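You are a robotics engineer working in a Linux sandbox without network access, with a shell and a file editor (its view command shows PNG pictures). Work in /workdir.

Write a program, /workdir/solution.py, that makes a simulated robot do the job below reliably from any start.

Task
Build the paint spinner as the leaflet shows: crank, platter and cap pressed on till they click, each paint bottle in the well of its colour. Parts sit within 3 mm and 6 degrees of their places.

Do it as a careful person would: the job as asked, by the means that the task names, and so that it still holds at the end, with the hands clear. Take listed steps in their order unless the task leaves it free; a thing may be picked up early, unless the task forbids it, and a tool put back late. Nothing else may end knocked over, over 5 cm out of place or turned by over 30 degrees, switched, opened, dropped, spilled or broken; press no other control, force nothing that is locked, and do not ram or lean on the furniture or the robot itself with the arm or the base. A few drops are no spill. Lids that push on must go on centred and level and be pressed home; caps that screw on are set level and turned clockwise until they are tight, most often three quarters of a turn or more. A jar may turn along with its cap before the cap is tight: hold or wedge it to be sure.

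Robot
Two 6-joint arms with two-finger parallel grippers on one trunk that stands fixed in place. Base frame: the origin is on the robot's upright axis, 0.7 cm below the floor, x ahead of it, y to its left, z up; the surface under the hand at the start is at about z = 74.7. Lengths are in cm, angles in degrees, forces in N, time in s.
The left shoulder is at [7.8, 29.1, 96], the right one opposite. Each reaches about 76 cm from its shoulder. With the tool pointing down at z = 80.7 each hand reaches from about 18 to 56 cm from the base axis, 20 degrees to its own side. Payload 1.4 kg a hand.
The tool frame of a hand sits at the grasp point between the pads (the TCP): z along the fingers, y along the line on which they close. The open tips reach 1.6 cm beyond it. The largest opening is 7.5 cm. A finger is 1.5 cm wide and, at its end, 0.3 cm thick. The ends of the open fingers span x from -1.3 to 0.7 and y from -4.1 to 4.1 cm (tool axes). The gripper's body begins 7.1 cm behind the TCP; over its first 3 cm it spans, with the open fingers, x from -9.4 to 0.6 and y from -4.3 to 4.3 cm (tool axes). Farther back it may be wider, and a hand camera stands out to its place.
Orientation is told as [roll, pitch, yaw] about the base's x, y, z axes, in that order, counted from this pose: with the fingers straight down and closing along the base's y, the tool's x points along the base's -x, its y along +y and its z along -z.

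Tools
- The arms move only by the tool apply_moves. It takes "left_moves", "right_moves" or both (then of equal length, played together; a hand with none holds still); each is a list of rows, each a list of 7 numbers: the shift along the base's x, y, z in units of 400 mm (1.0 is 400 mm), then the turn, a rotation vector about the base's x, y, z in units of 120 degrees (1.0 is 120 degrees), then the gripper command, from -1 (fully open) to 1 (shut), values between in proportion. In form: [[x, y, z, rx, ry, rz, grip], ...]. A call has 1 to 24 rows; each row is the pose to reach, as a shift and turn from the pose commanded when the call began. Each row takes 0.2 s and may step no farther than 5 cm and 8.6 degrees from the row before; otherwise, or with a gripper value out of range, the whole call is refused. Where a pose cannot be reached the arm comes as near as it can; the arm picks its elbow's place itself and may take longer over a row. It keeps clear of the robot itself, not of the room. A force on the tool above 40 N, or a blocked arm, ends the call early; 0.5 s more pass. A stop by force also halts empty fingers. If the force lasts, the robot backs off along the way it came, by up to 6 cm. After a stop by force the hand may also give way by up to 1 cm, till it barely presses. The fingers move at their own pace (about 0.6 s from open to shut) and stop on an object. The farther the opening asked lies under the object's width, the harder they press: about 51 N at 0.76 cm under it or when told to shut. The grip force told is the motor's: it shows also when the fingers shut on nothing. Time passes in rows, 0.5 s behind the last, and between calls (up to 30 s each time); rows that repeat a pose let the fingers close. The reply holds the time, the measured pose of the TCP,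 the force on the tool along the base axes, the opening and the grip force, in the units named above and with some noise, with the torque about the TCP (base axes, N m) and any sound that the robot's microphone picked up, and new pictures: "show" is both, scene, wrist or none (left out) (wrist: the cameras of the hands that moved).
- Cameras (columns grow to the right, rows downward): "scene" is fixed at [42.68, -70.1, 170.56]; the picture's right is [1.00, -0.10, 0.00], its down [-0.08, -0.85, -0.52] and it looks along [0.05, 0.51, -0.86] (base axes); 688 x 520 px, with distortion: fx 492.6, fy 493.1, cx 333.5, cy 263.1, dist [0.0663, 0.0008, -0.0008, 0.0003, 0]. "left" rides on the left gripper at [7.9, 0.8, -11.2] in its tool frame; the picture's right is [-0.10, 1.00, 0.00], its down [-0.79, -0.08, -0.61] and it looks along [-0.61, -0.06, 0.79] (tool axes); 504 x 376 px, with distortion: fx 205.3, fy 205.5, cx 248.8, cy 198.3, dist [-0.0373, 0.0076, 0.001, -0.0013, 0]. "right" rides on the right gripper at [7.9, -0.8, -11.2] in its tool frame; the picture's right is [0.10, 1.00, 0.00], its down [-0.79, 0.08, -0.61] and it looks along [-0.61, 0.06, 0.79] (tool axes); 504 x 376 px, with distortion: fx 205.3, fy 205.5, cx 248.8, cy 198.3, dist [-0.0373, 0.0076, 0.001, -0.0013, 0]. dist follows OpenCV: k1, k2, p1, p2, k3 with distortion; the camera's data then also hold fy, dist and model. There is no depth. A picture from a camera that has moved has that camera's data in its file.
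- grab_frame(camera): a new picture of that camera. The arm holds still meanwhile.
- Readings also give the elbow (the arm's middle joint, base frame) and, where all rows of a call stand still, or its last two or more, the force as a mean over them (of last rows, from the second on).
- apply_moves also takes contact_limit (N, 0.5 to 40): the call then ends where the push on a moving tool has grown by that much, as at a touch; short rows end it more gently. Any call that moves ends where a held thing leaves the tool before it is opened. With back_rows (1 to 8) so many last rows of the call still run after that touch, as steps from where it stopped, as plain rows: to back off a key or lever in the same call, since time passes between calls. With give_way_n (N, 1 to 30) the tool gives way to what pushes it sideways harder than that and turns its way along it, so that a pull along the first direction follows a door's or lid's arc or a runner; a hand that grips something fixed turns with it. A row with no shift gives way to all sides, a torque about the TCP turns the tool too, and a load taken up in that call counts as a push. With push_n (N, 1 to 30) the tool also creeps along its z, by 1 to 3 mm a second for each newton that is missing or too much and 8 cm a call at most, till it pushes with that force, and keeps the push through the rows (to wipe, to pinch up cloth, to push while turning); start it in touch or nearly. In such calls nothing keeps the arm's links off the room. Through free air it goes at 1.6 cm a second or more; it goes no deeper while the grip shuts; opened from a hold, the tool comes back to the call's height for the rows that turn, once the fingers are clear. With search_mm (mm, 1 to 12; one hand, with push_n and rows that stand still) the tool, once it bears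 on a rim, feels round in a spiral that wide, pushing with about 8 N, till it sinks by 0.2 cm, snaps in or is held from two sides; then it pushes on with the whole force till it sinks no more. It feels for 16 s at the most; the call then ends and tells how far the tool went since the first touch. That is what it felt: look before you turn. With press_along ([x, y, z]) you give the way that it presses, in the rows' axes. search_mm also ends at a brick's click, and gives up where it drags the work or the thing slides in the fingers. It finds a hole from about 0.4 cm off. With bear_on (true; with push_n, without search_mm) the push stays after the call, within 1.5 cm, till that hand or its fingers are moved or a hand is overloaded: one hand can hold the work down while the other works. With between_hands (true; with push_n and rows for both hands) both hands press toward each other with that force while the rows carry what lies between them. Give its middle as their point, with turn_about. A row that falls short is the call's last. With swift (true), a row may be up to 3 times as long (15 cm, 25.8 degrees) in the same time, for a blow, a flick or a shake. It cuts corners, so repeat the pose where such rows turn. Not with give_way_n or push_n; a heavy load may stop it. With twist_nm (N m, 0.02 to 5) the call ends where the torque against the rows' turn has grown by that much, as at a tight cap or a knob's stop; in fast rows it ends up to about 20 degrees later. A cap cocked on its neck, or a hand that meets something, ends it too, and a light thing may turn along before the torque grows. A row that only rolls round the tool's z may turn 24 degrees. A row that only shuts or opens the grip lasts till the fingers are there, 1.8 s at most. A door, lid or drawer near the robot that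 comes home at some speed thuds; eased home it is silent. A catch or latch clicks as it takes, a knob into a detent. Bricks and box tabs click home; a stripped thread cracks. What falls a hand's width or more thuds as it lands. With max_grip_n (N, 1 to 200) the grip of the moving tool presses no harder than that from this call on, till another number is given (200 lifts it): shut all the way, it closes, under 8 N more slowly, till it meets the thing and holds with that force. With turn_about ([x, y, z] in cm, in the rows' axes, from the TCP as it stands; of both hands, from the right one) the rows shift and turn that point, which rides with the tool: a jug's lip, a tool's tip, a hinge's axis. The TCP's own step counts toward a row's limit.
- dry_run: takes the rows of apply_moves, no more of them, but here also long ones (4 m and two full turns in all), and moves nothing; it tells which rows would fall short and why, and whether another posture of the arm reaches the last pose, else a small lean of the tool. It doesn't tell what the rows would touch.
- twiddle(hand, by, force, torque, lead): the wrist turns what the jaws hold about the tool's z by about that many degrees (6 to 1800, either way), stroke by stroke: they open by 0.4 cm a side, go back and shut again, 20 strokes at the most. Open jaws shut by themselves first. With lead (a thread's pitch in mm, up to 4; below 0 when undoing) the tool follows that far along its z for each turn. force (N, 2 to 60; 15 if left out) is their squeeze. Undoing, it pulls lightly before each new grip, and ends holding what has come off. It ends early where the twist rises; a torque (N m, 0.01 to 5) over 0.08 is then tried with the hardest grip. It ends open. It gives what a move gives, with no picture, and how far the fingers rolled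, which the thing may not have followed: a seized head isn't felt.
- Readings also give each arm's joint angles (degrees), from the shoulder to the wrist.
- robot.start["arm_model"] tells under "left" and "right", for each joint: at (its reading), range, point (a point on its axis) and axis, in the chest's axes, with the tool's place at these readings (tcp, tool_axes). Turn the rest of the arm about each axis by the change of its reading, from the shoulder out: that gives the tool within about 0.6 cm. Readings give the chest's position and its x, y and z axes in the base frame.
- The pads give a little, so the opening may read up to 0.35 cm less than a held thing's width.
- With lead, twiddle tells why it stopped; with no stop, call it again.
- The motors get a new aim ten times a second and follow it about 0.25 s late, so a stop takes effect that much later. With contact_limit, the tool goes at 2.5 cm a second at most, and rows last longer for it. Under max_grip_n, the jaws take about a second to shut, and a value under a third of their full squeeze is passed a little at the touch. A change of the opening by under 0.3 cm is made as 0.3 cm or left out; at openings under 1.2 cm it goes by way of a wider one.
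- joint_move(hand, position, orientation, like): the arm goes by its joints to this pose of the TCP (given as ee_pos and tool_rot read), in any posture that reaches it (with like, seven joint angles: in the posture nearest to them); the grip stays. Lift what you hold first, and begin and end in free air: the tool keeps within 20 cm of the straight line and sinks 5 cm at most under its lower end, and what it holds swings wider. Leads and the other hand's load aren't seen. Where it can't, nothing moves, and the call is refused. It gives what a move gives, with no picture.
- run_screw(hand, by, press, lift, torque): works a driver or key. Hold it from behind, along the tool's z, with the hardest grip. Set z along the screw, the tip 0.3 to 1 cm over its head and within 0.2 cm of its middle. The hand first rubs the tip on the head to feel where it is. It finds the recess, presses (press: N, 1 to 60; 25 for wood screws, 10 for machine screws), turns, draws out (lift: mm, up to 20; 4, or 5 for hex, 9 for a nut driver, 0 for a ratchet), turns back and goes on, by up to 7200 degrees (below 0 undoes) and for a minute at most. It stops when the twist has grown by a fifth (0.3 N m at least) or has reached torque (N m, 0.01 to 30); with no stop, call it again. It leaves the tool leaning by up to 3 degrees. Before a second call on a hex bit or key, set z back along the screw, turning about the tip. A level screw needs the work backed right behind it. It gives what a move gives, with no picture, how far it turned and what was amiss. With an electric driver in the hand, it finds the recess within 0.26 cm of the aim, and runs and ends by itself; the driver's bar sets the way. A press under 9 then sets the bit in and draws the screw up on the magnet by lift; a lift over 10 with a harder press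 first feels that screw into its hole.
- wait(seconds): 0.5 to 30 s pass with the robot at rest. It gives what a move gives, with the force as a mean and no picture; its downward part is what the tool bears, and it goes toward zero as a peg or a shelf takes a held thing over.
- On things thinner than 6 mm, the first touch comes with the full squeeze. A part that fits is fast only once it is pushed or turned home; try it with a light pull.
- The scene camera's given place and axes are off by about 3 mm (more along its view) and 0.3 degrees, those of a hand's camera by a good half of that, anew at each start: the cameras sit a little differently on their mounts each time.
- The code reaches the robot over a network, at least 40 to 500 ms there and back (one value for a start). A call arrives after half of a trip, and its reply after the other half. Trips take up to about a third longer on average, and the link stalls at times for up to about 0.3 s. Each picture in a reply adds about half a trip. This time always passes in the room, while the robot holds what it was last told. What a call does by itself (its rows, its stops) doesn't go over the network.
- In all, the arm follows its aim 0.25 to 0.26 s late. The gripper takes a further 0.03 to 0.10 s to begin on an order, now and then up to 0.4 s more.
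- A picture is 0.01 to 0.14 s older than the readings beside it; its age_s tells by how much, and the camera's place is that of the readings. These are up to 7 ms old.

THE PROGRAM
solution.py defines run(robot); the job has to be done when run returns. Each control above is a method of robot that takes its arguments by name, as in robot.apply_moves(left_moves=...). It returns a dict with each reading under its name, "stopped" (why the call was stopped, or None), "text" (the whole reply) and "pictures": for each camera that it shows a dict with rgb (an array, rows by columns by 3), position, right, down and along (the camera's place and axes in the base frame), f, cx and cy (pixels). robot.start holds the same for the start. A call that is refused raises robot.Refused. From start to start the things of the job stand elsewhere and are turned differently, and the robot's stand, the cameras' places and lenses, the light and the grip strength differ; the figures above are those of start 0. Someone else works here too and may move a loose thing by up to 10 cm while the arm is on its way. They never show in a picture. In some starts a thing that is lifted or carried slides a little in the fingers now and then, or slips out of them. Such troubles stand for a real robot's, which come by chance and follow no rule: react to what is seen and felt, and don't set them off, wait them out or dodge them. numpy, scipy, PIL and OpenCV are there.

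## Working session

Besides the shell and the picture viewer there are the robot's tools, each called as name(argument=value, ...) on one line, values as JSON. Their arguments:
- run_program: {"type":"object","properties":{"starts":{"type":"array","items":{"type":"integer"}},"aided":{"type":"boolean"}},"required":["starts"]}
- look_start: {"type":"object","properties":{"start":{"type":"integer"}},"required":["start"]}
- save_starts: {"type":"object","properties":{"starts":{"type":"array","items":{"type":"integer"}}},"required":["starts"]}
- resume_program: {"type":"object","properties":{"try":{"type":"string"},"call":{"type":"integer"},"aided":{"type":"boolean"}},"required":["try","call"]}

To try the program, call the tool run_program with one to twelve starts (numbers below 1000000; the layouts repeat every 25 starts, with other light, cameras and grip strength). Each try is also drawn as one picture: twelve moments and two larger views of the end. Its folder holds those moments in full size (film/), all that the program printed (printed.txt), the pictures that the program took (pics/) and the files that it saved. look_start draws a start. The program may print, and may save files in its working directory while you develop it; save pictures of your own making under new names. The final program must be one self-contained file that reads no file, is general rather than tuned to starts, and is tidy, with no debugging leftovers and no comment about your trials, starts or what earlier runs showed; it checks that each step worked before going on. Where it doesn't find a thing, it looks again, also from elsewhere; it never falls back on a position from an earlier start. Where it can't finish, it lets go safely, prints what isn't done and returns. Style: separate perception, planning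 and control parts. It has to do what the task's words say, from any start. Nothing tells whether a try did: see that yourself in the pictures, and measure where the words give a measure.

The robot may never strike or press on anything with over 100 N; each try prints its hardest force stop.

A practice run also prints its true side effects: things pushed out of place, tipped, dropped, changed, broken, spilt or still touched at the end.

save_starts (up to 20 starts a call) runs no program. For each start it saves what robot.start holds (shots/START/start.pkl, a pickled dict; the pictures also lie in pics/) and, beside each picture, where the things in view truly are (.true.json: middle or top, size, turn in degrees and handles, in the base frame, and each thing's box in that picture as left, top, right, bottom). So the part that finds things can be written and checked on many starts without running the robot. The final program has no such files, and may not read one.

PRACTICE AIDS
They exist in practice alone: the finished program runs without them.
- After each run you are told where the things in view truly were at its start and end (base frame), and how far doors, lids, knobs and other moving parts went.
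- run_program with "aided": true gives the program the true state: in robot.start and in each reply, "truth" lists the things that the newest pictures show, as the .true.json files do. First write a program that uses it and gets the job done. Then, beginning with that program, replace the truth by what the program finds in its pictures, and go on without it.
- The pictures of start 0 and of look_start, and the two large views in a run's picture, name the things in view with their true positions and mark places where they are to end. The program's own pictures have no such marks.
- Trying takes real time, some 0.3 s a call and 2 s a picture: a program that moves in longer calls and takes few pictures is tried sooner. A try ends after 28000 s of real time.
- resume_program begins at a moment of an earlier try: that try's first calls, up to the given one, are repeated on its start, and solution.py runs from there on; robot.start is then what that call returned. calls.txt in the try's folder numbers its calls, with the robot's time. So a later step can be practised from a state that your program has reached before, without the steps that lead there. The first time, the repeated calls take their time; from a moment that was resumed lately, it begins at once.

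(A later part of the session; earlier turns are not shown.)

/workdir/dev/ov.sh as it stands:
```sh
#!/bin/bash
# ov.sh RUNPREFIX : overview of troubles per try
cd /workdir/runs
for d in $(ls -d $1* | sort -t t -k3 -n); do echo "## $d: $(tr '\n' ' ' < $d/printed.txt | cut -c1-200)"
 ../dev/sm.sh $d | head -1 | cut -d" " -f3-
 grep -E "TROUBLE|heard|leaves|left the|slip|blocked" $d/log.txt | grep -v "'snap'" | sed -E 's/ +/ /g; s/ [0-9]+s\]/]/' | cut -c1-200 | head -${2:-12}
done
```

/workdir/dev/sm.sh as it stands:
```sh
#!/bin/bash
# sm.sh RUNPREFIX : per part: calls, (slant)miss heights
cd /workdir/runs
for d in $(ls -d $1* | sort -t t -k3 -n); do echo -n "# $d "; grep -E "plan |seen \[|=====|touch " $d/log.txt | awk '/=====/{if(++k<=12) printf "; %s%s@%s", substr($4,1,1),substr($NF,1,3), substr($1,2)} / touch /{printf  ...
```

run_program(starts=[32,3,10,11,12,16,17,18], aided=true)

```text
start 32: the program ran to its end; ended at 932 s after 528 calls; force stops 0; side effects: none; picture: runs/028_start32/film.png
truly, at the start (base frame, cm): spinner base middle [51.7, 6.2, 76.3], turned -99.0 degrees; red gear middle [65.0, -4.0, 76.6], turned 165.0 degrees; yellow gear middle [36.1, 6.3, 74.6], turned -160.0 degrees; blue gear middle [47.1, -47.2, 76.2], turned -39.0 degrees; gear bridge middle [45.0, -23.9, 76.2], turned -96.0 degrees; splash guard middle [60.1, 53.1, 76.2], turned -110.0 degrees; round card middle [42.5, 35.1, 76.4], turned -105.0 degrees; red paint bottle middle [31.5, -26.6, 78.3], turned 169.0 degrees; yellow paint bottle middle [54.6, -27.9, 78.3], turned 115.0 degrees; blue paint bottle middle [73.6, -39.0, 77.5], turned 161.0 degrees; orange crank middle [52.1, -16.5, 75.1], turned 63.0 degrees; black platter middle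 [61.0, 30.3, 75.9], turned -58.0 degrees; purple cap middle [36.2, 47.1, 75.1], turned -52.0 degrees; bowl board middle [50.0, 40.2, 75.3], turned -105.0 degrees; gear board middle [45.5, -24.0, 74.4], turned -96.0 degrees
truly, at the end (base frame, cm): spinner base middle [51.6, 6.2, 76.3], turned -99.0 degrees; blue gear middle [53.3, 0.4, 78.3], turned 162.0 degrees; gear bridge middle [54.0, 5.0, 79.2], turned -99.0 degrees; splash guard middle [55.0, 11.7, 81.2], turned 174.0 degrees; round card middle [54.9, 11.7, 82.5], turned -160.0 degrees; red paint bottle middle [45.4, 6.1, 79.5], turned -52.0 degrees; yellow paint bottle middle [44.7, 1.1, 79.5], turned 161.0 degrees; blue paint bottle middle [43.9, -3.9, 79.5], turned -156.0 degrees; orange crank middle [53.1, -0.9, 82.1], turned -98.0 degrees; black platter middle [55.0, 11.7, 82.6], turned -63.0 degrees; purple cap middle [55.0, 11.7, 84.0], turned 38.0 degrees; bowl board middle [50.0, 40.2, 75.3], turned -105.0 degrees
The paint spinner is built.

start 3: the program ran to its end; ended at 801 s after 465 calls; force stops 0; side effects: none; picture: runs/028_start3/film.png
truly, at the start (base frame, cm): spinner base middle [45.4, 9.3, 77.4], turned -85.0 degrees; red gear middle [31.5, 2.0, 77.7], turned -6.0 degrees; yellow gear middle [56.5, -16.4, 76.5], turned 58.0 degrees; blue gear middle [51.6, -27.6, 78.1], turned -84.0 degrees; gear bridge middle [41.9, -21.0, 77.3], turned -84.0 degrees; splash guard middle [39.2, 53.5, 77.5], turned 8.0 degrees; round card middle [29.8, 33.2, 77.5], turned -82.0 degrees; red paint bottle middle [24.0, 1.7, 78.6], turned -80.0 degrees; yellow paint bottle middle [42.3, -38.7, 78.6], turned -137.0 degrees; blue paint bottle middle [64.9, -28.0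, 78.6], turned 133.0 degrees; orange crank middle [27.3, -18.8, 75.8], turned -171.0 degrees; black platter middle [42.6, 35.0, 77.0], turned -82.0 degrees; purple cap middle [59.2, 39.4, 75.7], turned 31.0 degrees; bowl board middle [34.8, 40.7, 76.4], turned -82.0 degrees; gear board middle [42.4, -21.0, 75.5], turned -84.0 degrees
truly, at the end (base frame, cm): spinner base middle [48.3, 11.1, 77.4], turned -96.0 degrees; yellow gear middle [51.0, 12.3, 77.8], turned -84.0 degrees; blue gear middle [50.2, 5.4, 79.4], turned 87.0 degrees; gear bridge middle [50.7, 10.1, 80.3], turned -96.0 degrees; splash guard middle [51.4, 16.8, 82.3], turned 7.0 degrees; round card middle [51.3, 16.9, 83.7], turned 128.0 degrees; red paint bottle middle [42.0, 10.8, 80.6], turned -113.0 degrees; yellow paint bottle middle [41.5, 5.8, 80.6], turned -80.0 degrees; blue paint bottle middle [41.0, 0.8, 80.6], turned 171.0 degrees; orange crank middle [50.1, 4.1, 83.2], turned -94.0 degrees; black platter middle [51.4, 16.8, 83.7], turned -118.0 degrees; purple cap middle [51.4, 16.8, 85.2], turned -37.0 degrees; bowl board middle [34.8, 40.7, 76.4], turned -82.0 degrees
The paint spinner is built.

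start 10: the program ran to its end; ended at 2564 s after 1455 calls; force stops 0; side effects: none; picture: runs/028_start10/film.png
truly, at the start (base frame, cm): spinner base middle [51.5, -2.8, 76.6], turned -91.0 degrees; red gear middle [37.4, -6.1, 76.9], turned 62.0 degrees; yellow gear middle [56.0, -32.8, 75.7], turned -89.0 degrees; blue gear middle [68.9, -36.0, 76.5], turned -25.0 degrees; gear bridge middle [46.5, -34.5, 76.5], turned -89.0 degrees; splash guard middle [57.9, 42.0, 76.6], turned -41.0 degrees; round card middle [38.3, 22.9, 76.6], turned -86.0 degrees; red paint bottle middle [27.9, -39.8, 75.0], turned -91.0 degrees; yellow paint bottle middle [44.8, -55.1, 77.8], turned 72.0 degrees; blue paint bottle middle [29.6, -17.2, 77.8], turned -109.0 degrees; orange crank middle [36.9, -32.7, 75.4], turned -108.0 degrees; black platter middle [51.2, 23.9, 76.2], turned -86.0 degrees; purple cap middle [39.2, 32.0, 75.7], turned -114.0 degrees; gear board middle [47.0, -34.5, 74.7], turned -89.0 degrees; bowl board middle [43.7, 30.1, 75.6], turned -86.0 degrees
truly, at the end (base frame, cm): spinner base middle [51.5, -2.8, 76.6], turned -91.0 degrees; yellow gear middle [54.1, -1.4, 77.0], turned 145.0 degrees; blue gear middle [54.0, -8.3, 78.6], turned 171.0 degrees; gear bridge middle [54.1, -3.7, 79.5], turned -91.0 degrees; splash guard middle [54.1, 3.2, 81.5], turned -80.0 degrees; round card middle [54.1, 3.2, 82.8], turned 168.0 degrees; red paint bottle middle [31.2, -36.2, 75.0], turned -87.0 degrees; yellow paint bottle middle [45.2, -8.7, 79.8], turned 153.0 degrees; blue paint bottle middle [45.1, -13.7, 79.8], turned -113.0 degrees; orange crank middle [53.8, -9.6, 82.4], turned -99.0 degrees; black platter middle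 [54.2, 3.1, 82.9], turned -103.0 degrees; purple cap middle [54.2, 3.1, 84.2], turned -134.0 degrees
Stopped: no steady grip on the red paint bottle is to be had.
Not done: red paint bottle.

start 11: the program ran to its end; ended at 737 s after 449 calls; force stops 0; side effects: none; picture: runs/028_start11/film.png
truly, at the start (base frame, cm): spinner base middle [52.9, 5.7, 76.8], turned -91.0 degrees; red gear middle [56.6, -13.3, 77.9], turned 44.0 degrees; yellow gear middle [59.3, -30.7, 75.9], turned 148.0 degrees; blue gear middle [41.6, -47.3, 76.7], turned 148.0 degrees; gear bridge middle [47.1, -25.0, 76.7], turned -94.0 degrees; splash guard middle [65.9, 49.3, 76.8], turned -9.0 degrees; round card middle [46.8, 30.7, 76.9], turned -99.0 degrees; red paint bottle middle [57.5, -22.4, 78.8], turned -164.0 degrees; yellow paint bottle middle [39.2, -29.9, 78.8], turned 9.0 degrees; blue paint bottle middle [29.6, -25.0, 78.0], turned -117.0 degrees; orange crank middle [29.7, -39.2, 74.8], turned 134.0 degrees; black platter middle [42.8, 45.3, 76.4], turned -32.0 degrees; purple cap middle [37.4, 17.0, 75.1], turned -101.0 degrees; gear board middle [47.6, -25.0, 74.9], turned -94.0 degrees
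truly, at the end (base frame, cm): spinner base middle [52.9, 5.7, 76.8], turned -91.0 degrees; blue gear middle [55.3, 0.2, 78.8], turned 0.0 degrees; gear bridge middle [55.4, 4.9, 79.7], turned -91.0 degrees; splash guard middle [55.4, 11.7, 81.7], turned -7.0 degrees; round card middle [55.5, 11.6, 83.0], turned -149.0 degrees; red paint bottle middle [46.7, 4.8, 80.0], turned -117.0 degrees; yellow paint bottle middle [46.6, -0.2, 80.0], turned 62.0 degrees; blue paint bottle middle [46.4, -5.2, 80.0], turned -100.0 degrees; orange crank middle [55.2, -1.1, 82.6], turned -91.0 degrees; black platter middle [55.5, 11.7, 83.1], turned -73.0 degrees; purple cap middle [55.5, 11.7, 84.5], turned -89.0 degrees
The paint spinner is built.

start 12: the program ran to its end; ended at 845 s after 535 calls; force stops 0; side effects: none; picture: runs/028_start12/film.png
truly, at the start (base frame, cm): spinner base middle [51.0, -3.3, 76.7], turned -85.0 degrees; red gear middle [55.8, -23.1, 77.7], turned 125.0 degrees; yellow gear middle [31.2, -21.8, 75.7], turned -72.0 degrees; blue gear middle [58.9, -58.1, 76.5], turned 45.0 degrees; gear bridge middle [44.7, -33.8, 76.5], turned -92.0 degrees; splash guard middle [43.5, 46.5, 76.5], turned -117.0 degrees; round card middle [41.0, 23.6, 76.7], turned -88.0 degrees; red paint bottle middle [29.4, -48.5, 77.8], turned -13.0 degrees; yellow paint bottle middle [53.9, -34.5, 78.6], turned 1.0 degrees; blue paint bottle middle [37.6, -50.7, 77.8], turned -90.0 degrees; orange crank middle [27.7, -30.9, 74.6], turned 124.0 degrees; black platter middle [54.0, 24.0, 76.2], turned -88.0 degrees; purple cap middle [29.2, 30.2, 75.0], turned 56.0 degrees; gear board middle [45.2, -33.8, 74.8], turned -92.0 degrees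; bowl board middle [46.8, 30.6, 75.6], turned -88.0 degrees
truly, at the end (base frame, cm): spinner base middle [51.1, -3.3, 76.7], turned -85.0 degrees; blue gear middle [54.0, -8.6, 78.6], turned -100.0 degrees; gear bridge middle [53.6, -3.9, 79.5], turned -85.0 degrees; splash guard middle [53.0, 2.8, 81.5], turned 167.0 degrees; round card middle [53.0, 2.9, 82.9], turned -122.0 degrees; red paint bottle middle [45.0, -4.9, 79.8], turned 103.0 degrees; yellow paint bottle middle [45.4, -9.9, 79.8], turned 68.0 degrees; blue paint bottle middle [45.8, -14.9, 79.8], turned -30.0 degrees; orange crank middle [54.0, -9.9, 82.4], turned -89.0 degrees; black platter middle [53.1, 2.9, 82.9], turned -109.0 degrees; purple cap middle [53.1, 2.9, 84.3], turned 97.0 degrees; gear board middle [45.2, -33.8, 74.8], turned -92.0 degrees
The paint spinner is built.

start 16: the program ran to its end; ended at 844 s after 507 calls; force stops 0; side effects: none; picture: runs/028_start16/film.png
truly, at the start (base frame, cm): spinner base middle [43.8, 7.6, 78.0], turned -85.0 degrees; red gear middle [33.1, -40.9, 78.2], turned 3.0 degrees; yellow gear middle [58.1, -21.4, 77.0], turned -143.0 degrees; blue gear middle [70.1, -23.8, 77.8], turned 14.0 degrees; gear bridge middle [43.0, -23.1, 77.8], turned -85.0 degrees; splash guard middle [47.2, 54.6, 77.9], turned -79.0 degrees; round card middle [35.1, 33.3, 78.0], turned -94.0 degrees; red paint bottle middle [62.3, -35.5, 79.1], turned -178.0 degrees; yellow paint bottle middle [29.5, 5.5, 79.1], turned -6.0 degrees; blue paint bottle middle [50.5, -44.4, 79.1], turned -47.0 degrees; orange crank middle [29.9, 17.3, 75.9], turned -40.0 degrees; black platter middle [48.1, 32.5, 77.5], turned -94.0 degrees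; purple cap middle [23.4, 27.7, 76.3], turned -144.0 degrees; gear board middle [43.5, -23.0, 76.1], turned -85.0 degrees; bowl board middle [41.5, 39.8, 76.9], turned -94.0 degrees
truly, at the end (base frame, cm): spinner base middle [43.8, 7.6, 78.0], turned -85.0 degrees; yellow gear middle [46.1, 9.3, 78.4], turned 103.0 degrees; blue gear middle [46.7, 2.4, 79.9], turned -173.0 degrees; gear bridge middle [46.4, 7.0, 80.8], turned -85.0 degrees; splash guard middle [45.8, 13.9, 82.8], turned -146.0 degrees; round card middle [45.7, 13.8, 84.2], turned -7.0 degrees; red paint bottle middle [37.7, 6.0, 81.1], turned -119.0 degrees; yellow paint bottle middle [38.2, 1.0, 81.1], turned -11.0 degrees; blue paint bottle middle [38.6, -3.9, 81.1], turned 11.0 degrees; orange crank middle [46.8, 1.1, 83.7], turned -86.0 degrees; black platter middle [45.8, 13.8, 84.2], turned -117.0 degrees; purple cap middle [45.8, 13.8, 85.6], turned 71.0 degrees; bowl board middle [41.7, 39.7, 76.9], turned -94.0 degrees
The paint spinner is built.

start 17: the program ran to its end; ended at 917 s after 574 calls; force stops 0; side effects: none; picture: runs/028_start17/film.png
truly, at the start (base frame, cm): spinner base middle [55.3, 0.3, 77.7], turned -99.0 degrees; red gear middle [39.3, 2.3, 77.9], turned 153.0 degrees; yellow gear middle [62.7, -23.7, 76.6], turned -82.0 degrees; blue gear middle [62.2, -41.1, 78.1], turned 56.0 degrees; gear bridge middle [46.7, -30.4, 77.5], turned -96.0 degrees; splash guard middle [56.9, 43.6, 77.7], turned -89.0 degrees; round card middle [46.3, 27.9, 77.7], turned -99.0 degrees; red paint bottle middle [39.1, -38.8, 79.6], turned 65.0 degrees; yellow paint bottle middle [43.4, -52.1, 78.8], turned -148.0 degrees; blue paint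 bottle middle [30.6, -26.2, 78.8], turned 17.0 degrees; orange crank middle [31.5, -33.8, 76.0], turned 176.0 degrees; black platter middle [59.1, 25.9, 77.2], turned -99.0 degrees; purple cap middle [41.3, 8.5, 76.0], turned 170.0 degrees; gear board middle [47.2, -30.5, 75.7], turned -96.0 degrees; bowl board middle [53.2, 33.7, 76.6], turned -99.0 degrees
truly, at the end (base frame, cm): spinner base middle [55.3, 0.3, 77.7], turned -99.0 degrees; blue gear middle [56.9, -5.5, 79.6], turned -132.0 degrees; gear bridge middle [57.7, -0.9, 80.5], turned -99.0 degrees; splash guard middle [58.8, 5.8, 82.5], turned -99.0 degrees; round card middle [58.8, 5.8, 83.8], turned -165.0 degrees; red paint bottle middle [49.0, 0.3, 80.8], turned 125.0 degrees; yellow paint bottle middle [48.3, -4.7, 80.8], turned -75.0 degrees; blue paint bottle middle [47.5, -9.6, 80.8], turned 34.0 degrees; orange crank middle [56.6, -6.8, 83.4], turned -103.0 degrees; black platter middle [58.8, 5.8, 83.9], turned -130.0 degrees; purple cap middle [58.8, 5.8, 85.3], turned -95.0 degrees
The paint spinner is built.

start 18: the program ran to its end; ended at 215 s after 167 calls; force stops 0; side effects: none; picture: runs/028_start18/film.png
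truly, at the start (base frame, cm): spinner base middle [48.3, 15.8, 76.9], turned -91.0 degrees; red gear middle [62.8, -1.0, 77.1], turned 99.0 degrees; yellow gear middle [57.5, -12.4, 75.8], turned -48.0 degrees; blue gear middle [63.2, -32.7, 76.7], turned 96.0 degrees; gear bridge middle [42.0, -13.5, 76.7], turned -90.0 degrees; splash guard middle [54.8, 62.0, 76.7], turned 108.0 degrees; round card middle [40.0, 40.4, 76.9], turned -95.0 degrees; red paint bottle middle [33.3, -31.8, 78.0], turned 139.0 degrees; yellow paint bottle middle [25.9, -6.3, 78.0], turned 171.0 degrees; blue paint bottle middle [33.6, 7.4, 78.0], turned -7.0 degrees; orange crank middle [30.7, -26.9, 75.3], turned -116.0 degrees; black platter middle [52.6, 44.2, 76.4], turned 1.0 degrees; purple cap middle [30.1, 21.2, 75.2], turned -3.0 degrees; bowl board middle [46.6, 46.7, 75.8], turned -95.0 degrees; gear board middle [42.5, -13.5, 75.0], turned -90.0 degrees
truly, at the end (base frame, cm): spinner base middle [48.3, 15.8, 76.9], turned -91.0 degrees; red gear middle [50.9, 21.8, 79.2], turned 127.0 degrees; yellow gear middle [50.8, 17.2, 77.3], turned -3.0 degrees; blue gear middle [50.7, 10.3, 78.8], turned 147.0 degrees; gear bridge middle [42.0, -13.5, 76.7], turned -90.0 degrees; splash guard middle [54.8, 62.0, 76.7], turned 108.0 degrees; round card middle [40.0, 40.4, 76.9], turned -95.0 degrees; red paint bottle middle [33.3, -31.8, 78.0], turned 139.0 degrees; yellow paint bottle middle [25.9, -6.3, 78.0], turned 171.0 degrees; blue paint bottle middle [33.6, 7.4, 78.0], turned -7.0 degrees; orange crank middle [30.7, -26.9, 75.3], turned -116.0 degrees; black platter middle [52.6, 44.2, 76.4], turned 1.0 degrees; purple cap middle [30.1, 21.2, 75.2], turned -3.0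 degrees; bowl board middle [46.6, 46.7, 75.8], turned -95.0 degrees
Stopped: no grip on the gear bridge is in reach.
Not done: gear bridge, orange crank, splash guard, black platter, round card, purple cap, blue paint bottle, yellow paint bottle, red paint bottle.
```

```bash
cd /workdir && dev/ov.sh 028 14
```

```text
## 028_start3: The paint spinner is built. 
; rgea@46; ygea@71; bgea@94; gbri@120; ocra@142 v t; sgua@238; bpla@261; rcar@287 1.2 t; pcap@343 t; bbot@385; ybot@408; rbot@434
[368] . l 3 [0. 0. 0.] {} F [0.1, 1.0, 1.5] gap 3.60 0.00 {'heard': 'pop'}
## 028_start10: Stopped: no steady grip on the red paint bottle is to be had. Not done: red paint bottle. 
; rgea@60 1.1; ygea@87; bgea@113; gbri@136; ocra@165 v t; sgua@239; bpla@271; rcar@299 t t; pcap@371; bbot@396; ybot@423; rbot@453 t t t t t t t t t t t t t t t t t t t t t t t t t t t t t t t t t t t t t t t t t t t t t t t t t t t t t t t t t t t t t t t t t t t t t t t t
[569] TROUBLE no steady grip on the red paint bottle is to be had
[675] TROUBLE no steady grip on the red paint bottle is to be had
[788] TROUBLE no steady grip on the red paint bottle is to be had
[902] TROUBLE no steady grip on the red paint bottle is to be had
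[1017] TROUBLE no steady grip on the red paint bottle is to be had
[1125] TROUBLE no steady grip on the red paint bottle is to be had
[1234] TROUBLE no steady grip on the red paint bottle is to be had
[1345] TROUBLE no steady grip on the red paint bottle is to be had
[1454] TROUBLE no steady grip on the red paint bottle is to be had
## 028_start11: The paint spinner is built. 
; rgea@46 2.1 2.3; ygea@80; bgea@109; gbri@136; ocra@162 v t; sgua@241; bpla@267; rcar@294 t; pcap@341; bbot@368; ybot@393; rbot@418
## 028_start12: The paint spinner is built. 
; rgea@46 1.8; ygea@76; bgea@100; gbri@131; ocra@161 v 1.3 t; sgua@227; bpla@260; rcar@292 t t t; pcap@375; bbot@407; ybot@434; rbot@467
## 028_start16: The paint spinner is built. 
; rgea@63 1.8; ygea@89; bgea@113; gbri@136 2.4 1.4 1.3 1.4; ocra@194 v t; sgua@285; bpla@312; rcar@340 t; pcap@390 v; bbot@419; ybot@444; rbot@468
## 028_start17: The paint spinner is built. 
; rgea@46 1.4; ygea@76; bgea@100; gbri@129; ocra@157 v t; sgua@256; bpla@287; rcar@317 t t t; pcap@387 t t t; bbot@454; ybot@480; rbot@509
[440] TROUBLE the purple cap does not click
## 028_start18: Stopped: no grip on the gear bridge is in reach. Not done: gear bridge, orange crank, splash guard, black platter, round card, purple cap, blue paint bottle, yellow paint bottle, red paint bottle. 
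; rgea@46; ygea@76; bgea@102; gbri@132
[134] TROUBLE no grip on the gear bridge is in reach
[138] TROUBLE no grip on the gear bridge is in reach
[142] TROUBLE no grip on the gear bridge is in reach
[146] TROUBLE no grip on the gear bridge is in reach
[150] TROUBLE no grip on the gear bridge is in reach
[154] TROUBLE no grip on the gear bridge is in reach
[158] TROUBLE no grip on the gear bridge is in reach
[162] TROUBLE no grip on the gear bridge is in reach
[166] TROUBLE no grip on the gear bridge is in reach
## 028_start32: The paint spinner is built. 
; rgea@46 1.9 2.0; ygea@77; bgea@105 3.9; gbri@129; ocra@157 v t; sgua@239; bpla@265; rcar@293 t; pcap@340 0.5 t t t; bbot@418 v; ybot@461; rbot@489
[370] . l 3 [0. 0. 0.] {} F [4.5, 0.3, 0.8] gap 3.70 0.10 {'heard': 'pop'}
[402] TROUBLE the purple cap does not click
```

```bash
cd /workdir && cat src/g_grasp.py
```

```text
# =====================================================================
# Planning: grips, and ways from where a part lies to its seat
# =====================================================================

class Grip:
    """A tool pose in a part's frame: the point lies between the pads, inset from the fingertips."""

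    def __init__(self, point, width, lean, spin=0.0, tilt=0.0, inset=0.6, cost=0.0, room=1.8):
        rotation = tool_rotation(spin, lean, tilt)
        self.tool = pose(rotation, vec(*point) - rotation[:, 2] * (FINGER_TIP - inset))
        self.point, self.width, self.cost, self.opening = vec(*point), width, cost, width + room


class Job:
    """A part's seat on the base, how far above it the part begins to engage, and how to hold the part."""

    squeeze = 200  # the most grip force, N
    room = 1.2  # how much the fingers open to let go
    standoff = 0.0  # how far the hand goes along its fingers to reach or leave the part
    lifted = laid = np.eye(4)  # how the part is tipped as it is taken and as it is laid down
    bears = 30  # how hard the part can be pushed down in the grip, N
    drop = 0.3  # from how far above its seat the part may be let go
    snaps = False  # whether it has to be pressed till it clicks
    seen_from = -1.0  # below this height over its seat the part cannot be told from the guard

    def __init__(self, seat, entry, grips, **traits):
        self.seat, self.entry, self.grips = pose(None, seat), entry, grips
        vars(self).update(traits)

    def hover(self, tools, lift):
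        return pose(None, EZ * lift) @ tools @ pose(None, -EZ * self.standoff)


LEANS = (-45, -40, -20, -10, 0, 10, 18, 25, 30, 35, 40, 45, 50, 55, 60, 65, 70, 80, 90, 100, 110, 120, 130)


def shaft_grips(height, width, cost=0.0, **options):
    return [Grip((0, 0, height), width, lean, cost=cost + extra, room=room, **options)
            for lean in LEANS for room, extra in ((1.8, 0), (0.9, 2.5))]


def bridge_grips(x, inset, cost):
    """Across the plate; the more the hand leans, the more of the base the plate hides from its camera."""
    return [Grip((x, 0, 0.28), 4.96, lean, spin, tilt, inset + abs(tilt) * 0.02,
                 cost + (tilt / 8) ** 2 + (max(lean - 28, 0) / 6) ** 2 * (x < 0 or spin == 0))
            for lean in range(-20, 46, 5) for spin in (0, 180) for tilt in (-12, -6, 0, 6, 12)]


def crank_grips():
    """Across the knob, to mount the crank, and on the faces of its hub, to move it on the table."""
    rooms = ((1.6, 0), (0.8, 2.5))
    knob = [Grip((KNOB_X, 0, 3.3), 1.6, lean, side + spin, inset=0.45, cost=extra + (spin / 25) ** 2, room=room)
            for lean in (-70, -60, -50, *LEANS[12:]) for side in (90, 270) for spin in (-30, -15, 0, 15, 30)
            for room, extra in rooms]
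    hub = [Grip((0, 0, 0.98), 1.97, lean, 0, tilt, 0.5, extra, room)
           for lean in range(0, 360, 15) for tilt in (90, -90) for room, extra in rooms]
    return knob + hub


def tipped(angle, radius):
    """A pose with its +x side raised, hinged at a radius on its -x side."""
    return turned(np.eye(4), -EY * angle, -EX * radius)


JOBS = {
    "red gear": Job(SEATS["red gear"], 4.0, shaft_grips(3.0, 1.56) + shaft_grips(4.5, 1.56, 1.0) + shaft_grips(6.0, 1.16, 3.0)),
    "yellow gear": Job(SEATS["yellow gear"], 2.4, shaft_grips(2.05, 1.73)),
    "blue gear": Job(SEATS["blue gear"], 4.0, shaft_grips(2.6, 1.76) + shaft_grips(3.6, 1.76, 1.0) + shaft_grips(5.1, 1.15, 3.0)),
    BRIDGE: Job(SEATS[BRIDGE], 3.75,
                bridge_grips(-1, 0.7, 0) + bridge_grips(8.5, 0.7, 3) + bridge_grips(-1, 0.2, 4), bears=3),
    CRANK: Job(SEATS[CRANK], 1.5, crank_grips(), bears=8, drop=0.57, snaps=True),
    GUARD: Job(SEATS[GUARD], 3.15,
               [Grip((0, side * 6.7, 3.0), 0.3, lean, 0, -side * 4.4, cost=((lean - 23) / 25) ** 2)
                for lean in range(0, 56, 5) for side in (1, -1)], bears=3, drop=0.6),
    PLATTER: Job(SEATS[PLATTER], 1.3, shaft_grips(2.9, 1.16), drop=0.57, snaps=True, seen_from=3.5),
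    CARD: Job(SEATS[CARD], 1.0,
              [Grip((4.2, 0, 0.07), 0.15, lean, side * 90, side * 90, 0.7, (lean / 20) ** 2, 5.3)
               for lean in (-30, -20, -10, 0, 10, 20) for side in (1, -1)],
              room=0.7, standoff=2.8, lifted=tipped(17, 1.5), laid=tipped(13.5, 5), bears=2, drop=0.74, seen_from=2.3),
    CAP: Job(SEATS[CAP], 1.65, shaft_grips(1.4, 2.56), drop=0.57, snaps=True),
    **{name: Job(SEATS[name], 1.65,
                 shaft_grips(4.4, 3.02) + shaft_grips(6.4, 1.82, 2.0, inset=0.45), squeeze=20, drop=0.45) for name in BOTTLES},
}
SPINS = np.arange(0, 360, 10)
HOVER, REGRIP_COST = 5.5, 3.0


def variants(name, place):
    """The poses that are all the same to a gripper."""
    if not KINDS[name].round:
        return np.array([place])
    return np.array([place @ spun(heading(place[2, :2]) + spin) for spin in SPINS])


def slant(tools):
    return np.degrees(np.arccos(np.clip(-tools[..., 2, 2], -1, 1)))


def alike(tools, tool, angle=8.0):
    change = inv(tool) @ tools
    return (np.trace(change, 0, -2, -1) > 2 + 2 * math.cos(math.radians(angle))) & (np.linalg.norm(change[..., :3, 3], axis=-1) < 3)


def shortfall(value, wanted):
    return np.clip(1 - value / wanted, 0, None) ** 2


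def sunk(scene, name):
    """How deep errors of sight put a part into what it rests on."""
    return float(np.clip(-distances(scene, apply(scene.place(name), KINDS[name].shape.points), *PARTS).min(), 0, 1))


def rate(scene, model, name, tools, lift, gaps, least_margin=3.0):
    """The cost of tool poses at a part, with the fingers open by the gaps: infinite if out of reach or in collision."""
    job, cost = JOBS[name], np.full(tools.shape[:-2], np.inf)
    gaps = np.broadcast_to(gaps, cost.shape)
    askew = tools[..., 2, 1] ** 2 * (gaps > 0)
    sane = (tools[..., 2, 2] < -0.15) & (abs(askew - 0.6) > 0.2)
    tools, gaps, askew = tools[sane], gaps[sane], askew[sane]
    q, margin = model.joints_for(tools)
    margin = np.minimum(margin, model.joints_for(job.hover(tools, lift))[1] + 2)
    found = 4 * shortfall(margin, 16) + ((slant(tools) - 10) / 40) ** 2 + 10 * askew * (1 - askew)
    found += np.where(margin < least_margin, np.inf, 0.3 * (q[:, 5] / 90) ** 2 + 0.2 * (q[:, 4] / 45) ** 2)
    for gap in np.unique(gaps[np.isfinite(found)]):
        points = hand_points(gap)
        if job.standoff and gap:
            points = np.concatenate([points, points - EZ * job.standoff])
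        tips, body = points[:, 2] > -0.5, points[:, 2] < -9
        for group, least, wanted, weight in ((tips, 0, 0.6, 4), (~tips, 0, 1.4, 6), (body, 0.9, 2.5, 6))[:2 if gap else 3]:
            rows = np.isfinite(found) & (gaps == gap)
            room = clearance(scene, tools[rows], points[group], name)
            found[rows] += np.where(room < least, np.inf, weight * shortfall(room, wanted))
    cost[sane] = found
    return cost


def free_spots(scene, name, area):
    """Level, empty places within the area of the kit where a part can be put down, the roomiest first."""
    radius, spots = KINDS[name].shape.radius + 0.5, []
    grid = np.moveaxis(np.mgrid[20:70, -62:63, 0:1][..., 0], 0, -1).astype(float)
    inside = cv2.fillConvexPoly(np.zeros(grid.shape[:2], np.uint8), np.int32(area[:, 0, ::-1] - grid[0, 0, 1::-1]), 1)
    for level in (scene.table, scene.table + BOARD_TOP):
        flat = inside * (abs(distances(scene, grid + EZ * (level + 0.7), name) - 0.7) < 0.25)
        room = cv2.distanceTransform(np.pad(flat, 1), cv2.DIST_L2, 5)[1:-1, 1:-1]
        spots += zip(np.minimum(room, radius + 3)[room > radius], grid[room > radius] + EZ * level)
    chosen = []
    for _, spot in sorted(spots, key=lambda entry: -entry[0]):
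        if all(norm(spot - other) > 5 for other in chosen):
            chosen.append(spot)
    return chosen[:40]


def rest_poses(name, spot):
    """The ways in which a part can be left at a spot."""
    kind, poses = KINDS[name], []
    for stance in kind.stances:
        middle = apply(stance, kind.shape.middle) * (1, 1, 0)
        upright = stance[2, 2] > 0.99
        if stance[2, 2] > -0.5 and not (upright and name == CRANK):
            spins = [0] if upright and kind.round else range(0, 360, 20)
            poses += [shifted(spun(spin) @ shifted(stance, -middle), spot) for spin in spins]
    return poses


class Transfer:
    """One carry: an arm takes the part at its source with a grip, for its seat or for a rest on the way."""

    def __init__(self, cost, model, grip, source, rest):
        self.cost, self.model, self.grip, self.source, self.rest = cost, model, grip, source, rest
        self.take = source @ grip.tool


class TransferPlanner:
    """Seeks the cheapest way for a part to its seat, with up to two changes of grip on the table."""

    def __init__(self, scene, models, name, area, failed=()):
        self.scene, self.models, self.name, self.area, self.failed = scene, models, name, area, failed
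        self.job, self.rests, self.at_rests = JOBS[name], None, None
        self.grips = [grip for grip in self.job.grips
                      if KINDS[name].shape.distance(apply(grip.tool, hand_points(grip.opening))).min() > 0.1]
        self.tools = np.array([grip.tool for grip in self.grips])
        self.openings = [grip.opening for grip in self.grips]

    def _rate(self, poses, lift, gaps):
        """Costs by (arm, pose, grip)."""
        costs = [rate(self.scene, model, self.name, poses[:, None] @ self.tools, lift, gaps) for model in self.models]
        return np.array(costs) + [grip.cost / 2 for grip in self.grips]

    def _onward(self, costs):
        """From the costs of going straight to the seat, by (arm, grip), the least costs and the rests to go to."""
        if self.rests is None:
            self.rests = [rest for spot in free_spots(self.scene, self.name, self.area) for rest in rest_poses(self.name, spot)]
            self.at_rests = np.array([self._rate(variants(self.name, rest), HOVER, self.openings).min(1) for rest in self.rests])
        stops = np.full(costs.shape, -1)
        for _ in range(2 if self.rests else 0):
            via = self.at_rests + (self.at_rests + costs).min((1, 2), keepdims=True) + REGRIP_COST
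            stops, costs = np.where(via.min(0) < costs, via.argmin(0), stops), np.minimum(costs, via.min(0))
        return costs, stops

    def plan(self, tool=None):
        """The first carry of the cheapest way, or None; it favours the tool's present pose and shuns grips that failed."""
        sources = variants(self.name, self.scene.place(self.name)) @ self.job.lifted
        at_source = self._rate(pose(None, EZ * sunk(self.scene, self.name)) @ sources, 3.0, self.openings)
        takes = sources[:, None] @ self.tools
        if tool is not None:
            at_source -= alike(self.job.hover(takes, HOVER), tool)
        for transfer in self.failed:
            at_source[self.models.index(transfer.model)] += 2.5 * alike(takes, transfer.take, 14)
        seats = variants(self.name, self.job.seat) if self.name != CRANK else self.job.seat @ [spun(spin) for spin in SPINS]
        leaving = [grip.width + self.job.room for grip in self.grips]
        seats = self.scene.place(BASE) @ seats @ self.job.laid
        onward = self._rate(seats, self.job.entry + 1, leaving).min(1)
        if self.job.bears >= 30:
            onward += np.clip((slant(seats[0] @ self.tools) - 38) / 7, 0, None) ** 2
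        taking, stops = at_source.min(1), np.full(onward.shape, -1)
        if (taking + onward).min() > taking.min() + onward.min() + REGRIP_COST:
            onward, stops = self._onward(onward)
        best = np.unravel_index((taking + onward).argmin(), onward.shape)
        if not np.isfinite(taking[best] + onward[best]):
            return None
        arm, grip = best
        return Transfer(taking[best] + onward[best], self.models[arm], self.grips[grip],
                        sources[at_source[arm, :, grip].argmin()], self.rests[stops[best]] if stops[best] >= 0 else None)


def seat_poses(scene, name):
    """The poses on the base in which a part can be laid; a gear's teeth must fall between those of the gear before."""
    spins = [0] if name == BRIDGE else range(0, 360, 5)
    if name in GEARS[1:]:
        before = GEARS[GEARS.index(name) - 1]
        meshing = 180 + (180 - heading(scene.mounted[before][:3, 0]) * TEETH[before]) / TEETH[name]
        spins = meshing + np.arange(TEETH[name]) * KINDS[name].period
    return JOBS[name].seat @ [spun(spin) for spin in spins] @ JOBS[name].laid


def best_pose(scene, model, name, poses, held, width, lift):
    """The index of the pose that best suits a part as it sits in the hand; None if none is in reach."""
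    cost = rate(scene, model, name, poses @ inv(held), lift, width + JOBS[name].room, -2.0)
    return int(cost.argmin()) if np.isfinite(cost.min()) else None


# =====================================================================
# Planning: work with the fingertips
# =====================================================================

def touch_poses(point, tilts=(0,)):
    """Tool poses in which the lowest corner of the shut fingertips is at a point."""
    return np.array([pose(tool_rotation(spin, lean, tilt), point) @ pose(None, (-0.5 * np.sign(lean), 0.2 * np.sign(tilt), -FINGER_TIP))
                     for spin in SPINS for tilt in tilts for lean in range(0, 21 if tilt else 56, 5)])


def best_touch(scene, models, name, tools, shifts=(0,)):
    """The arm and the index of the tool pose that suit best at all the shifts; None if none is in reach."""
    above_tips = hand_points(0)[hand_points(0)[:, 2] < 0.5]
    local = inv(scene.place(name)) @ tools
    own = KINDS[name].shape.distance(above_tips @ np.swapaxes(local[:, :3, :3], 1, 2) + local[:, None, :3, 3]).min(1)
    tools = pose(None, EZ * sunk(scene, name) * (name in scene.loose)) @ tools
    costs = np.array([np.max([rate(scene, model, name, pose(None, shift) @ tools, 3.0, 0) for shift in shifts], axis=0)
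                      for model in models]) + (8 * shortfall(own, 0.6) if len(shifts) == 1 else 0)
    return np.unravel_index(costs.argmin(), costs.shape) if np.isfinite(costs.min()) else None


def drag_point(scene, name, inward):
    """Where a fingertip can press on a low thing to draw it inward, or None for a tall thing."""
    kind, place = KINDS[name], scene.place(name)
    point = apply(place, (0, 0, 1.0 if name == CRANK else kind.anchor[2]))
    if place[2, 2] > 0.9 and kind.round and kind.shape.radius > 3.3:
        point += inward * np.linalg.norm(kind.shape.points[:, :2], axis=1).max() * 0.6
    column = point + np.outer(np.arange(9, -3, -0.05), EZ)
    top = column[np.argmax(kind.shape.distance(apply(inv(place), column)) < 0.03)]
    return top if top[2] < scene.table + 4.2 and name != BRIDGE else None


def crank_sweep(scene, models, beyond):
    """The arm and the tool poses with which shut fingers push the crank's knob round to some degrees beyond its aim."""
    shape, goal = KINDS[CRANK].shape, scene.place(BASE) @ pose(None, scene.mounted[CRANK][:3, 3])
    now = heading(scene.mounted[CRANK][:3, 0])
    angles = np.arange(abs(now) + 90, -beyond, -1.0) * math.copysign(1, now)
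    arc = np.array([apply(goal @ spun(angle), (KNOB_X, 0, 3.2)) for angle in angles])
    tools = touch_poses(arc[0])
    choice = best_touch(scene, models, CRANK, tools, arc[20:-15:15] - arc[0])
    if choice is None:
        return None
    fingers = np.array([(x, side * np.interp(z, FINGER[:, 0], FINGER[:, 2]), z) for z in np.arange(FINGER_TIP, -1, -0.2)
                        for x in np.linspace(np.interp(z, FINGER[:, 0], FINGER[:, 1]), FINGER_EDGE, 12) for side in (1, 0, -1)])
    path = [pose(tools[choice[1], :3, :3], tools[choice[1], :3, 3] + spot - arc[0]) for spot in arc]

    def first_within(place, distance):
        for k, tool in enumerate(path):
            local = apply(inv(place) @ tool, fingers)
            if shape.distance(local[local[:, 2] < 4.05]).min() < distance:
                return k
        return len(path) - 1

    first, last = first_within(scene.place(CRANK), 0.7), first_within(goal @ spun(angles[-1]), 0.0)
    return choice[0], path[first:last:8] + [path[last]]
```

```bash
cd /workdir && cat src/j_build.py
```

```text
# =====================================================================
# Control: taking, carrying and putting down
# =====================================================================

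class Handler(Bench):
    def __init__(self, robot):
        super().__init__(robot)
        self.tried = []

    def touch(self, name, point, tilts=(0,), shifts=(0,)):
        """Sets the shut fingertips lightly on a point of a thing, with room for the shifts; gives the arm."""
        tools = touch_poses(point, tilts)
        choice = best_touch(self.scene, self.models, name, tools, shifts)
        if choice is None:
            raise Trouble(f"the {name} is out of reach")
        arm, tool, before = self.arms[choice[0]], tools[choice[1]], self.scene.place(name)
        DEV.note('touch', name, arm.hand, slant(tool), arm.model.joints_for(tool))  #DEV
        arm.set_opening(FULL_OPENING)
        self.travel(arm, shifted(tool, EZ * 3.5))
        picture = arm.picture()
        seen = self.sight_base(picture) if name in self.scene.mounted else self.spot(name, picture)
        shift = apply(self.scene.place(name) @ inv(before), point) - point if name in self.scene.mounted else \
            self.scene.place(name)[:3, 3] - before[:3, 3]
        if not seen or norm(shift) > 2:
            raise Trouble(f"the {name} is not where it was")
        arm.settle(shifted(tool, shift + EZ * 3), 0.5)
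        arm.set_opening(0, max_grip_n=200)
        arm.settle(shifted(tool, shift + EZ * 0.6), 0.15, 4)
        arm.sink(1.3, 2)
        return arm

    def draw_in(self, name):
        """Slides a thing on which no grip is to be had toward the nearer shoulder."""
        place = self.scene.place(name)
        outward = self.arms_near(place[:3, 3])[0].model.outward(place[:3, 3])
        way = -unit(outward) if norm(outward) > 38 else unit(outward)
        point = drag_point(self.scene, name, way)
        if point is None:
            raise Trouble(f"no grip on the {name} is in reach")
        self.touch(name, point, (-60, -55, -50, -40, 0, 40, 50, 55, 60)).wipe([way * 3.5] * 2)

    def approach(self, name):
        """Brings an open hand over the part, and plans the carry from a close look."""
        planner, arm, fresh = TransferPlanner(self.scene, self.models, name, self.area, self.tried), None, False
        for _ in range(9):
            plan = planner.plan(arm and arm.tool)
            if plan is None:
                if fresh:
                    self.draw_in(name)
                target = self.scene.place(name)[:3, 3]
                arm, fresh = None, self.spot(name, self.look_at(self.arms_near(target)[0], target, 22))
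                continue
            DEV.note('plan', name, plan.model.hand, plan.cost, 'slant', angle_between(plan.take[:3, 2], -EZ), plan.model.joints_for(plan.take)[0].round(), plan.grip.point, plan.grip.opening, None if plan.rest is None else plan.rest[:3, 3])  #DEV
            arm, hover = self.arms[self.models.index(plan.model)], JOBS[name].hover(plan.take, HOVER)
            if fresh and stride(arm.tool, arm.model.tool_at(nearest_joints(arm.model, hover)), 1.0) < 2:
                return arm, plan
            arm.set_opening(FULL_OPENING)
            self.travel(arm, hover)
            fresh = self.spot(name, arm.picture())
        raise Trouble(f"no steady grip on the {name} is to be had")

    def take(self, name):
        arm, plan = self.approach(name)
        job = JOBS[name]
        self.tried.append(plan)
        arm.set_opening(plan.grip.opening)
        arm.settle(job.hover(plan.take, 4.5), 0.3)
        way_in = [job.hover(plan.take, 0.0 if job.standoff else 1.8), plan.take]
        for goal in way_in:
            if not (arm.feel_way(goal) and arm.settle(goal, 0.15) < 0.6):
                self.withdraw(arm, job)
                raise Trouble(f"the hand did not get to the {name}")
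        arm.set_opening(0, max_grip_n=job.squeeze)
        if not -0.6 < arm.gap - plan.grip.width < 0.4:
            arm.set_opening(max(plan.grip.opening, arm.gap + 0.6))
            self.withdraw(arm, job)
            raise Trouble(f"the fingers did not close on the {name}")
        self.load = Load(arm, name, self.scene.loose[name] if KINDS[name].period else plan.source)
        self.scene.handled.add(name)
        arm.settle(shifted(arm.tool, EZ * 3), 0.5)
        self.sight_load(arm.picture())
        return plan

    def withdraw(self, arm, job):
        start = arm.tool
        if job.standoff:
            arm.glide(job.hover(start, 0.0))
        arm.settle(job.hover(start, 5.0), 0.6)

    def release(self):
        load, self.load = self.load, None
        self.scene.loose[load.name] = load.place
        load.arm.set_opening(load.arm.gap + load.job.room)
        self.withdraw(load.arm, load.job)

    def put_down(self, rests):
        """Leaves the held part at the best of some rests, or else where it was taken."""
        load = self.load
        poses = np.array([each for rest in rests for each in variants(load.name, rest)] or [load.source])
        choice = best_pose(self.scene, load.arm.model, load.name, poses, load.held, load.gap, 3.0)
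        rest = load.source if choice is None else poses[choice]
        self.travel(load.arm, load.tool_for(shifted(rest, EZ * 2.0)))
        load.arm.settle(load.tool_for(shifted(rest, EZ * 1.2)), 0.2)
        load.arm.sink(1.9, 2)
        self.release()

    def empty_hand(self):
        """After trouble: puts down what a hand still holds."""
        load = self.load
        if load and not load.lost:
            spots = [] if load.name in (CARD, BRIDGE) else free_spots(self.scene, load.name, self.area)
            try:
                self.put_down([rest for spot in spots for rest in rest_poses(load.name, spot)])
            except Trouble:
                if not load.lost:
                    load.arm.sink(25)
        if self.load:
            self.release()


# =====================================================================
# Control: the job, step by step
# =====================================================================

class Builder(Handler):
    def __init__(self, robot):
        super().__init__(robot)
        self.done, self.strokes = set(), 0

    @property
    def all_clicked(self):
        return self.link.clicks >= sum(JOBS[name].snaps for name in self.scene.mounted)

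    def miss(self, seat):
        """Where the held part is, from its seat, in the axes of the base."""
        return (inv(self.scene.place(BASE)) @ self.load.place)[:3, 3] - seat[:3, 3]

    def over(self, seat, offset):
        return self.load.tool_for(self.scene.place(BASE) @ shifted(seat, offset))

    def sight(self, seat):
        """Fits the held part and the base in one picture."""
        picture = self.load.arm.picture()
        if self.miss(seat)[2] > self.load.job.seen_from:
            self.sight_load(picture)
        if not self.sight_base(picture):
            raise Trouble("the base is not where it was")

    def present(self):
        """Carries the held part over its seat, following the base if it has been moved; gives the seat."""
        load, scene, job = self.load, self.scene, self.load.job
        for _ in range(4):
            seats = seat_poses(scene, load.name)
            choice = best_pose(scene, load.arm.model, load.name, scene.place(BASE) @ seats, load.held, load.gap, job.entry + 0.5)
            if choice is None:
                raise Trouble(f"the seat of the {load.name} is out of reach")
            self.travel(load.arm, self.over(seats[choice], EZ * max(job.entry + 2.0, job.seen_from + 0.7)))
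            picture = load.arm.picture()
            self.sight_load(picture)
            if self.sight_base(picture):
                return seats[choice]
            self.seek_base(load.arm, picture)
        raise Trouble("the base is not where it was")

    def lower(self, seat):
        """Lowers the held part onto its seat; where it catches, feels for the hole or lifts and aims anew."""
        load, arm, job = self.load, self.load.arm, self.load.job
        height, aim = job.entry + 0.4, np.zeros(3)
        for attempt in range(10):
            arm.settle(self.over(seat, EZ * max(height + 0.2, job.seen_from + 0.5)), 0.25)
            self.sight(seat)
            arm.settle(self.over(seat, aim + EZ * height), 0.12, 4)
            DEV.note('hover', self.miss(seat))  #DEV
            arm.sink(height + 0.5 - job.standoff / 4, min(job.bears, 3))
            self.sight(seat)
            DEV.note('seen', self.miss(seat), DEV.rel(load.name))  #DEV
            if self.miss(seat)[2] > job.drop and job.bears >= 8 and not arm.springy:
                arm.push(8, search_mm=4)
                self.sight(seat)
                DEV.note('seen', self.miss(seat), DEV.rel(load.name))  #DEV
            miss = self.miss(seat)
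            if miss[2] < job.drop or attempt and load.name in GEARS and 1.3 < miss[2] < job.entry - 1.2:
                return
            height, aim = min(miss[2], job.entry) + 0.4, np.clip((aim - miss) * (0.6, 0.6, 0), -0.2, 0.2)
            aim += spun(137 * attempt)[:3, 0] * min(0.05 * attempt, 0.2)
            if load.name in GEARS[1:] and miss[2] < 1.3:
                seat = seat @ spun(KINDS[load.name].period * 0.17 * (attempt + 1) * (-1) ** attempt)
        raise Trouble(f"the {load.name} does not go onto its seat")

    def insert(self):
        load, scene, clicks = self.load, self.scene, self.link.clicks
        self.lower(self.present())
        if load.job.snaps and load.job.bears >= 30 and self.link.clicks == clicks and not load.arm.springy:
            load.arm.push(30, 12)
        self.release()
        on_base = inv(scene.place(BASE)) @ scene.loose.pop(load.name)
        scene.mounted[load.name] = load.job.seat @ spun(heading(on_base[:3, 0]))

    def verify(self, name):
        """Looks whether a part is on its seat; if not, it counts as loose again."""
        arm = min(self.arms_near(self.scene.place(name)[:3, 3]), key=lambda each: each.parked)
        if not self.sight_mounted(arm, name, 2 if JOBS[name].snaps and not self.all_clicked else 1):
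            self.scene.loose[name] = self.scene.place(name)
            del self.scene.mounted[name]
            raise Trouble(f"the {name} is not on its seat")

    def press_home(self, name):
        """Presses on a part with the fingertips till it clicks."""
        top = {CRANK: 1.97, PLATTER: 3.6, CAP: 2.7}[name]
        arm = self.touch(name, apply(self.scene.place(BASE) @ JOBS[name].seat, EZ * (top + 0.15)))
        arm.push(30, 14)
        arm.settle(shifted(arm.tool, EZ * 4), 0.6)
        arm.set_opening(FULL_OPENING)
        if not self.all_clicked:
            if name == CAP:
                self.stroke_card()
            raise Trouble(f"the {name} does not click")
        self.verify(name)

    def aim_crank(self):
        """Pushes the crank round till it points as the leaflet shows; a push that falls short makes the next longer."""
        beyond = 3.0
        for _ in range(8):
            before = heading(self.scene.mounted[CRANK][:3, 0])
            sweep = abs(before) > 3.5 and crank_sweep(self.scene, self.models, beyond)
            if not sweep:
                return
            arm, path = self.arms[sweep[0]], sweep[1]
            if stride(arm.tool, shifted(path[0], EZ * 3.5), 4.0) > 1.5:
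                arm.set_opening(FULL_OPENING)
                self.travel(arm, shifted(path[0], EZ * 3.5))
                self.verify(CRANK)
                continue
            arm.set_opening(0, max_grip_n=200)
            arm.settle(shifted(path[0], EZ * 2.5), 0.3)
            if arm.feel_way(path[0]):
                arm.follow([nearest_joints(arm.model, tool) for tool in path], 0.4, contact_limit=18)
                self.scene.mounted[CRANK] = pose(None, SEATS[CRANK])
            arm.settle(shifted(arm.tool, EZ * 3.5), 0.6)
            arm.set_opening(FULL_OPENING)
            self.verify(CRANK)
            short = heading(self.scene.mounted[CRANK][:3, 0]) * math.copysign(1, before)
            beyond = min(beyond + short, 15) if short > 0 else 0.0

    def stroke_card(self):
        """Draws the card outward with a fingertip and slides it back, so that it drops over the platter's boss."""
        seat = self.scene.place(BASE) @ JOBS[CARD].seat @ spun(180 + 150 * self.strokes)
        self.strokes += 1
        arm = self.touch(CARD, apply(seat, (3.5, 0, 0.15)), shifts=np.outer((1.1, -1.1), seat[:3, 0]))
        arm.wipe(np.outer((1.7, -3.4, 0.9), seat[:3, 0]))

    def seat_card(self):
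        """Strokes the card unless it plainly lies flat, and again while it plainly does not."""
        for most_offset, most_tilt in ((0.12, 0.6), (0.2, 1.25), (0.2, 1.25)):
            place = inv(JOBS[CARD].seat) @ self.scene.mounted[CARD]
            if norm(place[:2, 3]) < most_offset and angle_between(place[:3, 2], EZ) < most_tilt:
                return
            self.stroke_card()
            self.verify(CARD)

    def finish(self, name):
        """Checks a part that has been set on its seat, and does what it still needs."""
        self.verify(name)
        if JOBS[name].snaps and not self.all_clicked:
            self.press_home(name)
        if name == CRANK:
            self.aim_crank()
        if name == CARD:
            self.seat_card()

    def mount(self, name):
        self.done.discard(name)
        self.tried.clear()
        trouble, unsure = None, name not in self.scene.loose
        for _ in range(9):
            try:
                if name not in self.scene.mounted:
                    if unsure:
                        self.seek(name)
                    plan, unsure = self.take(name), False
                    if plan.rest is not None:
                        self.put_down([plan.rest])
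                        continue
                    self.insert()
                self.finish(name)
                self.done.add(name)
                return
            except Trouble as error:
                DEV.note('TROUBLE', error)  #DEV
                trouble, unsure = error, True
                self.empty_hand()
        raise trouble or Trouble(f"no way for the {name} to its seat was found")

    def build(self):
        """Mounts the parts in the leaflet's order, then goes once more over those that are still in view."""
        if not DEV.resume(self): self.survey()  #DEV
        #FINAL self.survey()
        for name in (*JOBS, CRANK, CAP, *BOTTLES):
            if DEV.checkpoint(self, name): continue  #DEV
            self.mount(name)

    def stand_clear(self):
        self.empty_hand()
        for arm in self.arms:
            self.park(arm)


def run(robot):
    DEV.reply('start', robot.start)  #DEV
    builder = Builder(robot)
    for stage in (builder.build, builder.stand_clear):
        try:
            stage()
        except Trouble as trouble:
            print(f"Stopped: {trouble}.")
    missing = [name for name in JOBS if name not in builder.done]
    print(f"Not done: {', '.join(missing)}." if missing else "The paint spinner is built.")
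```

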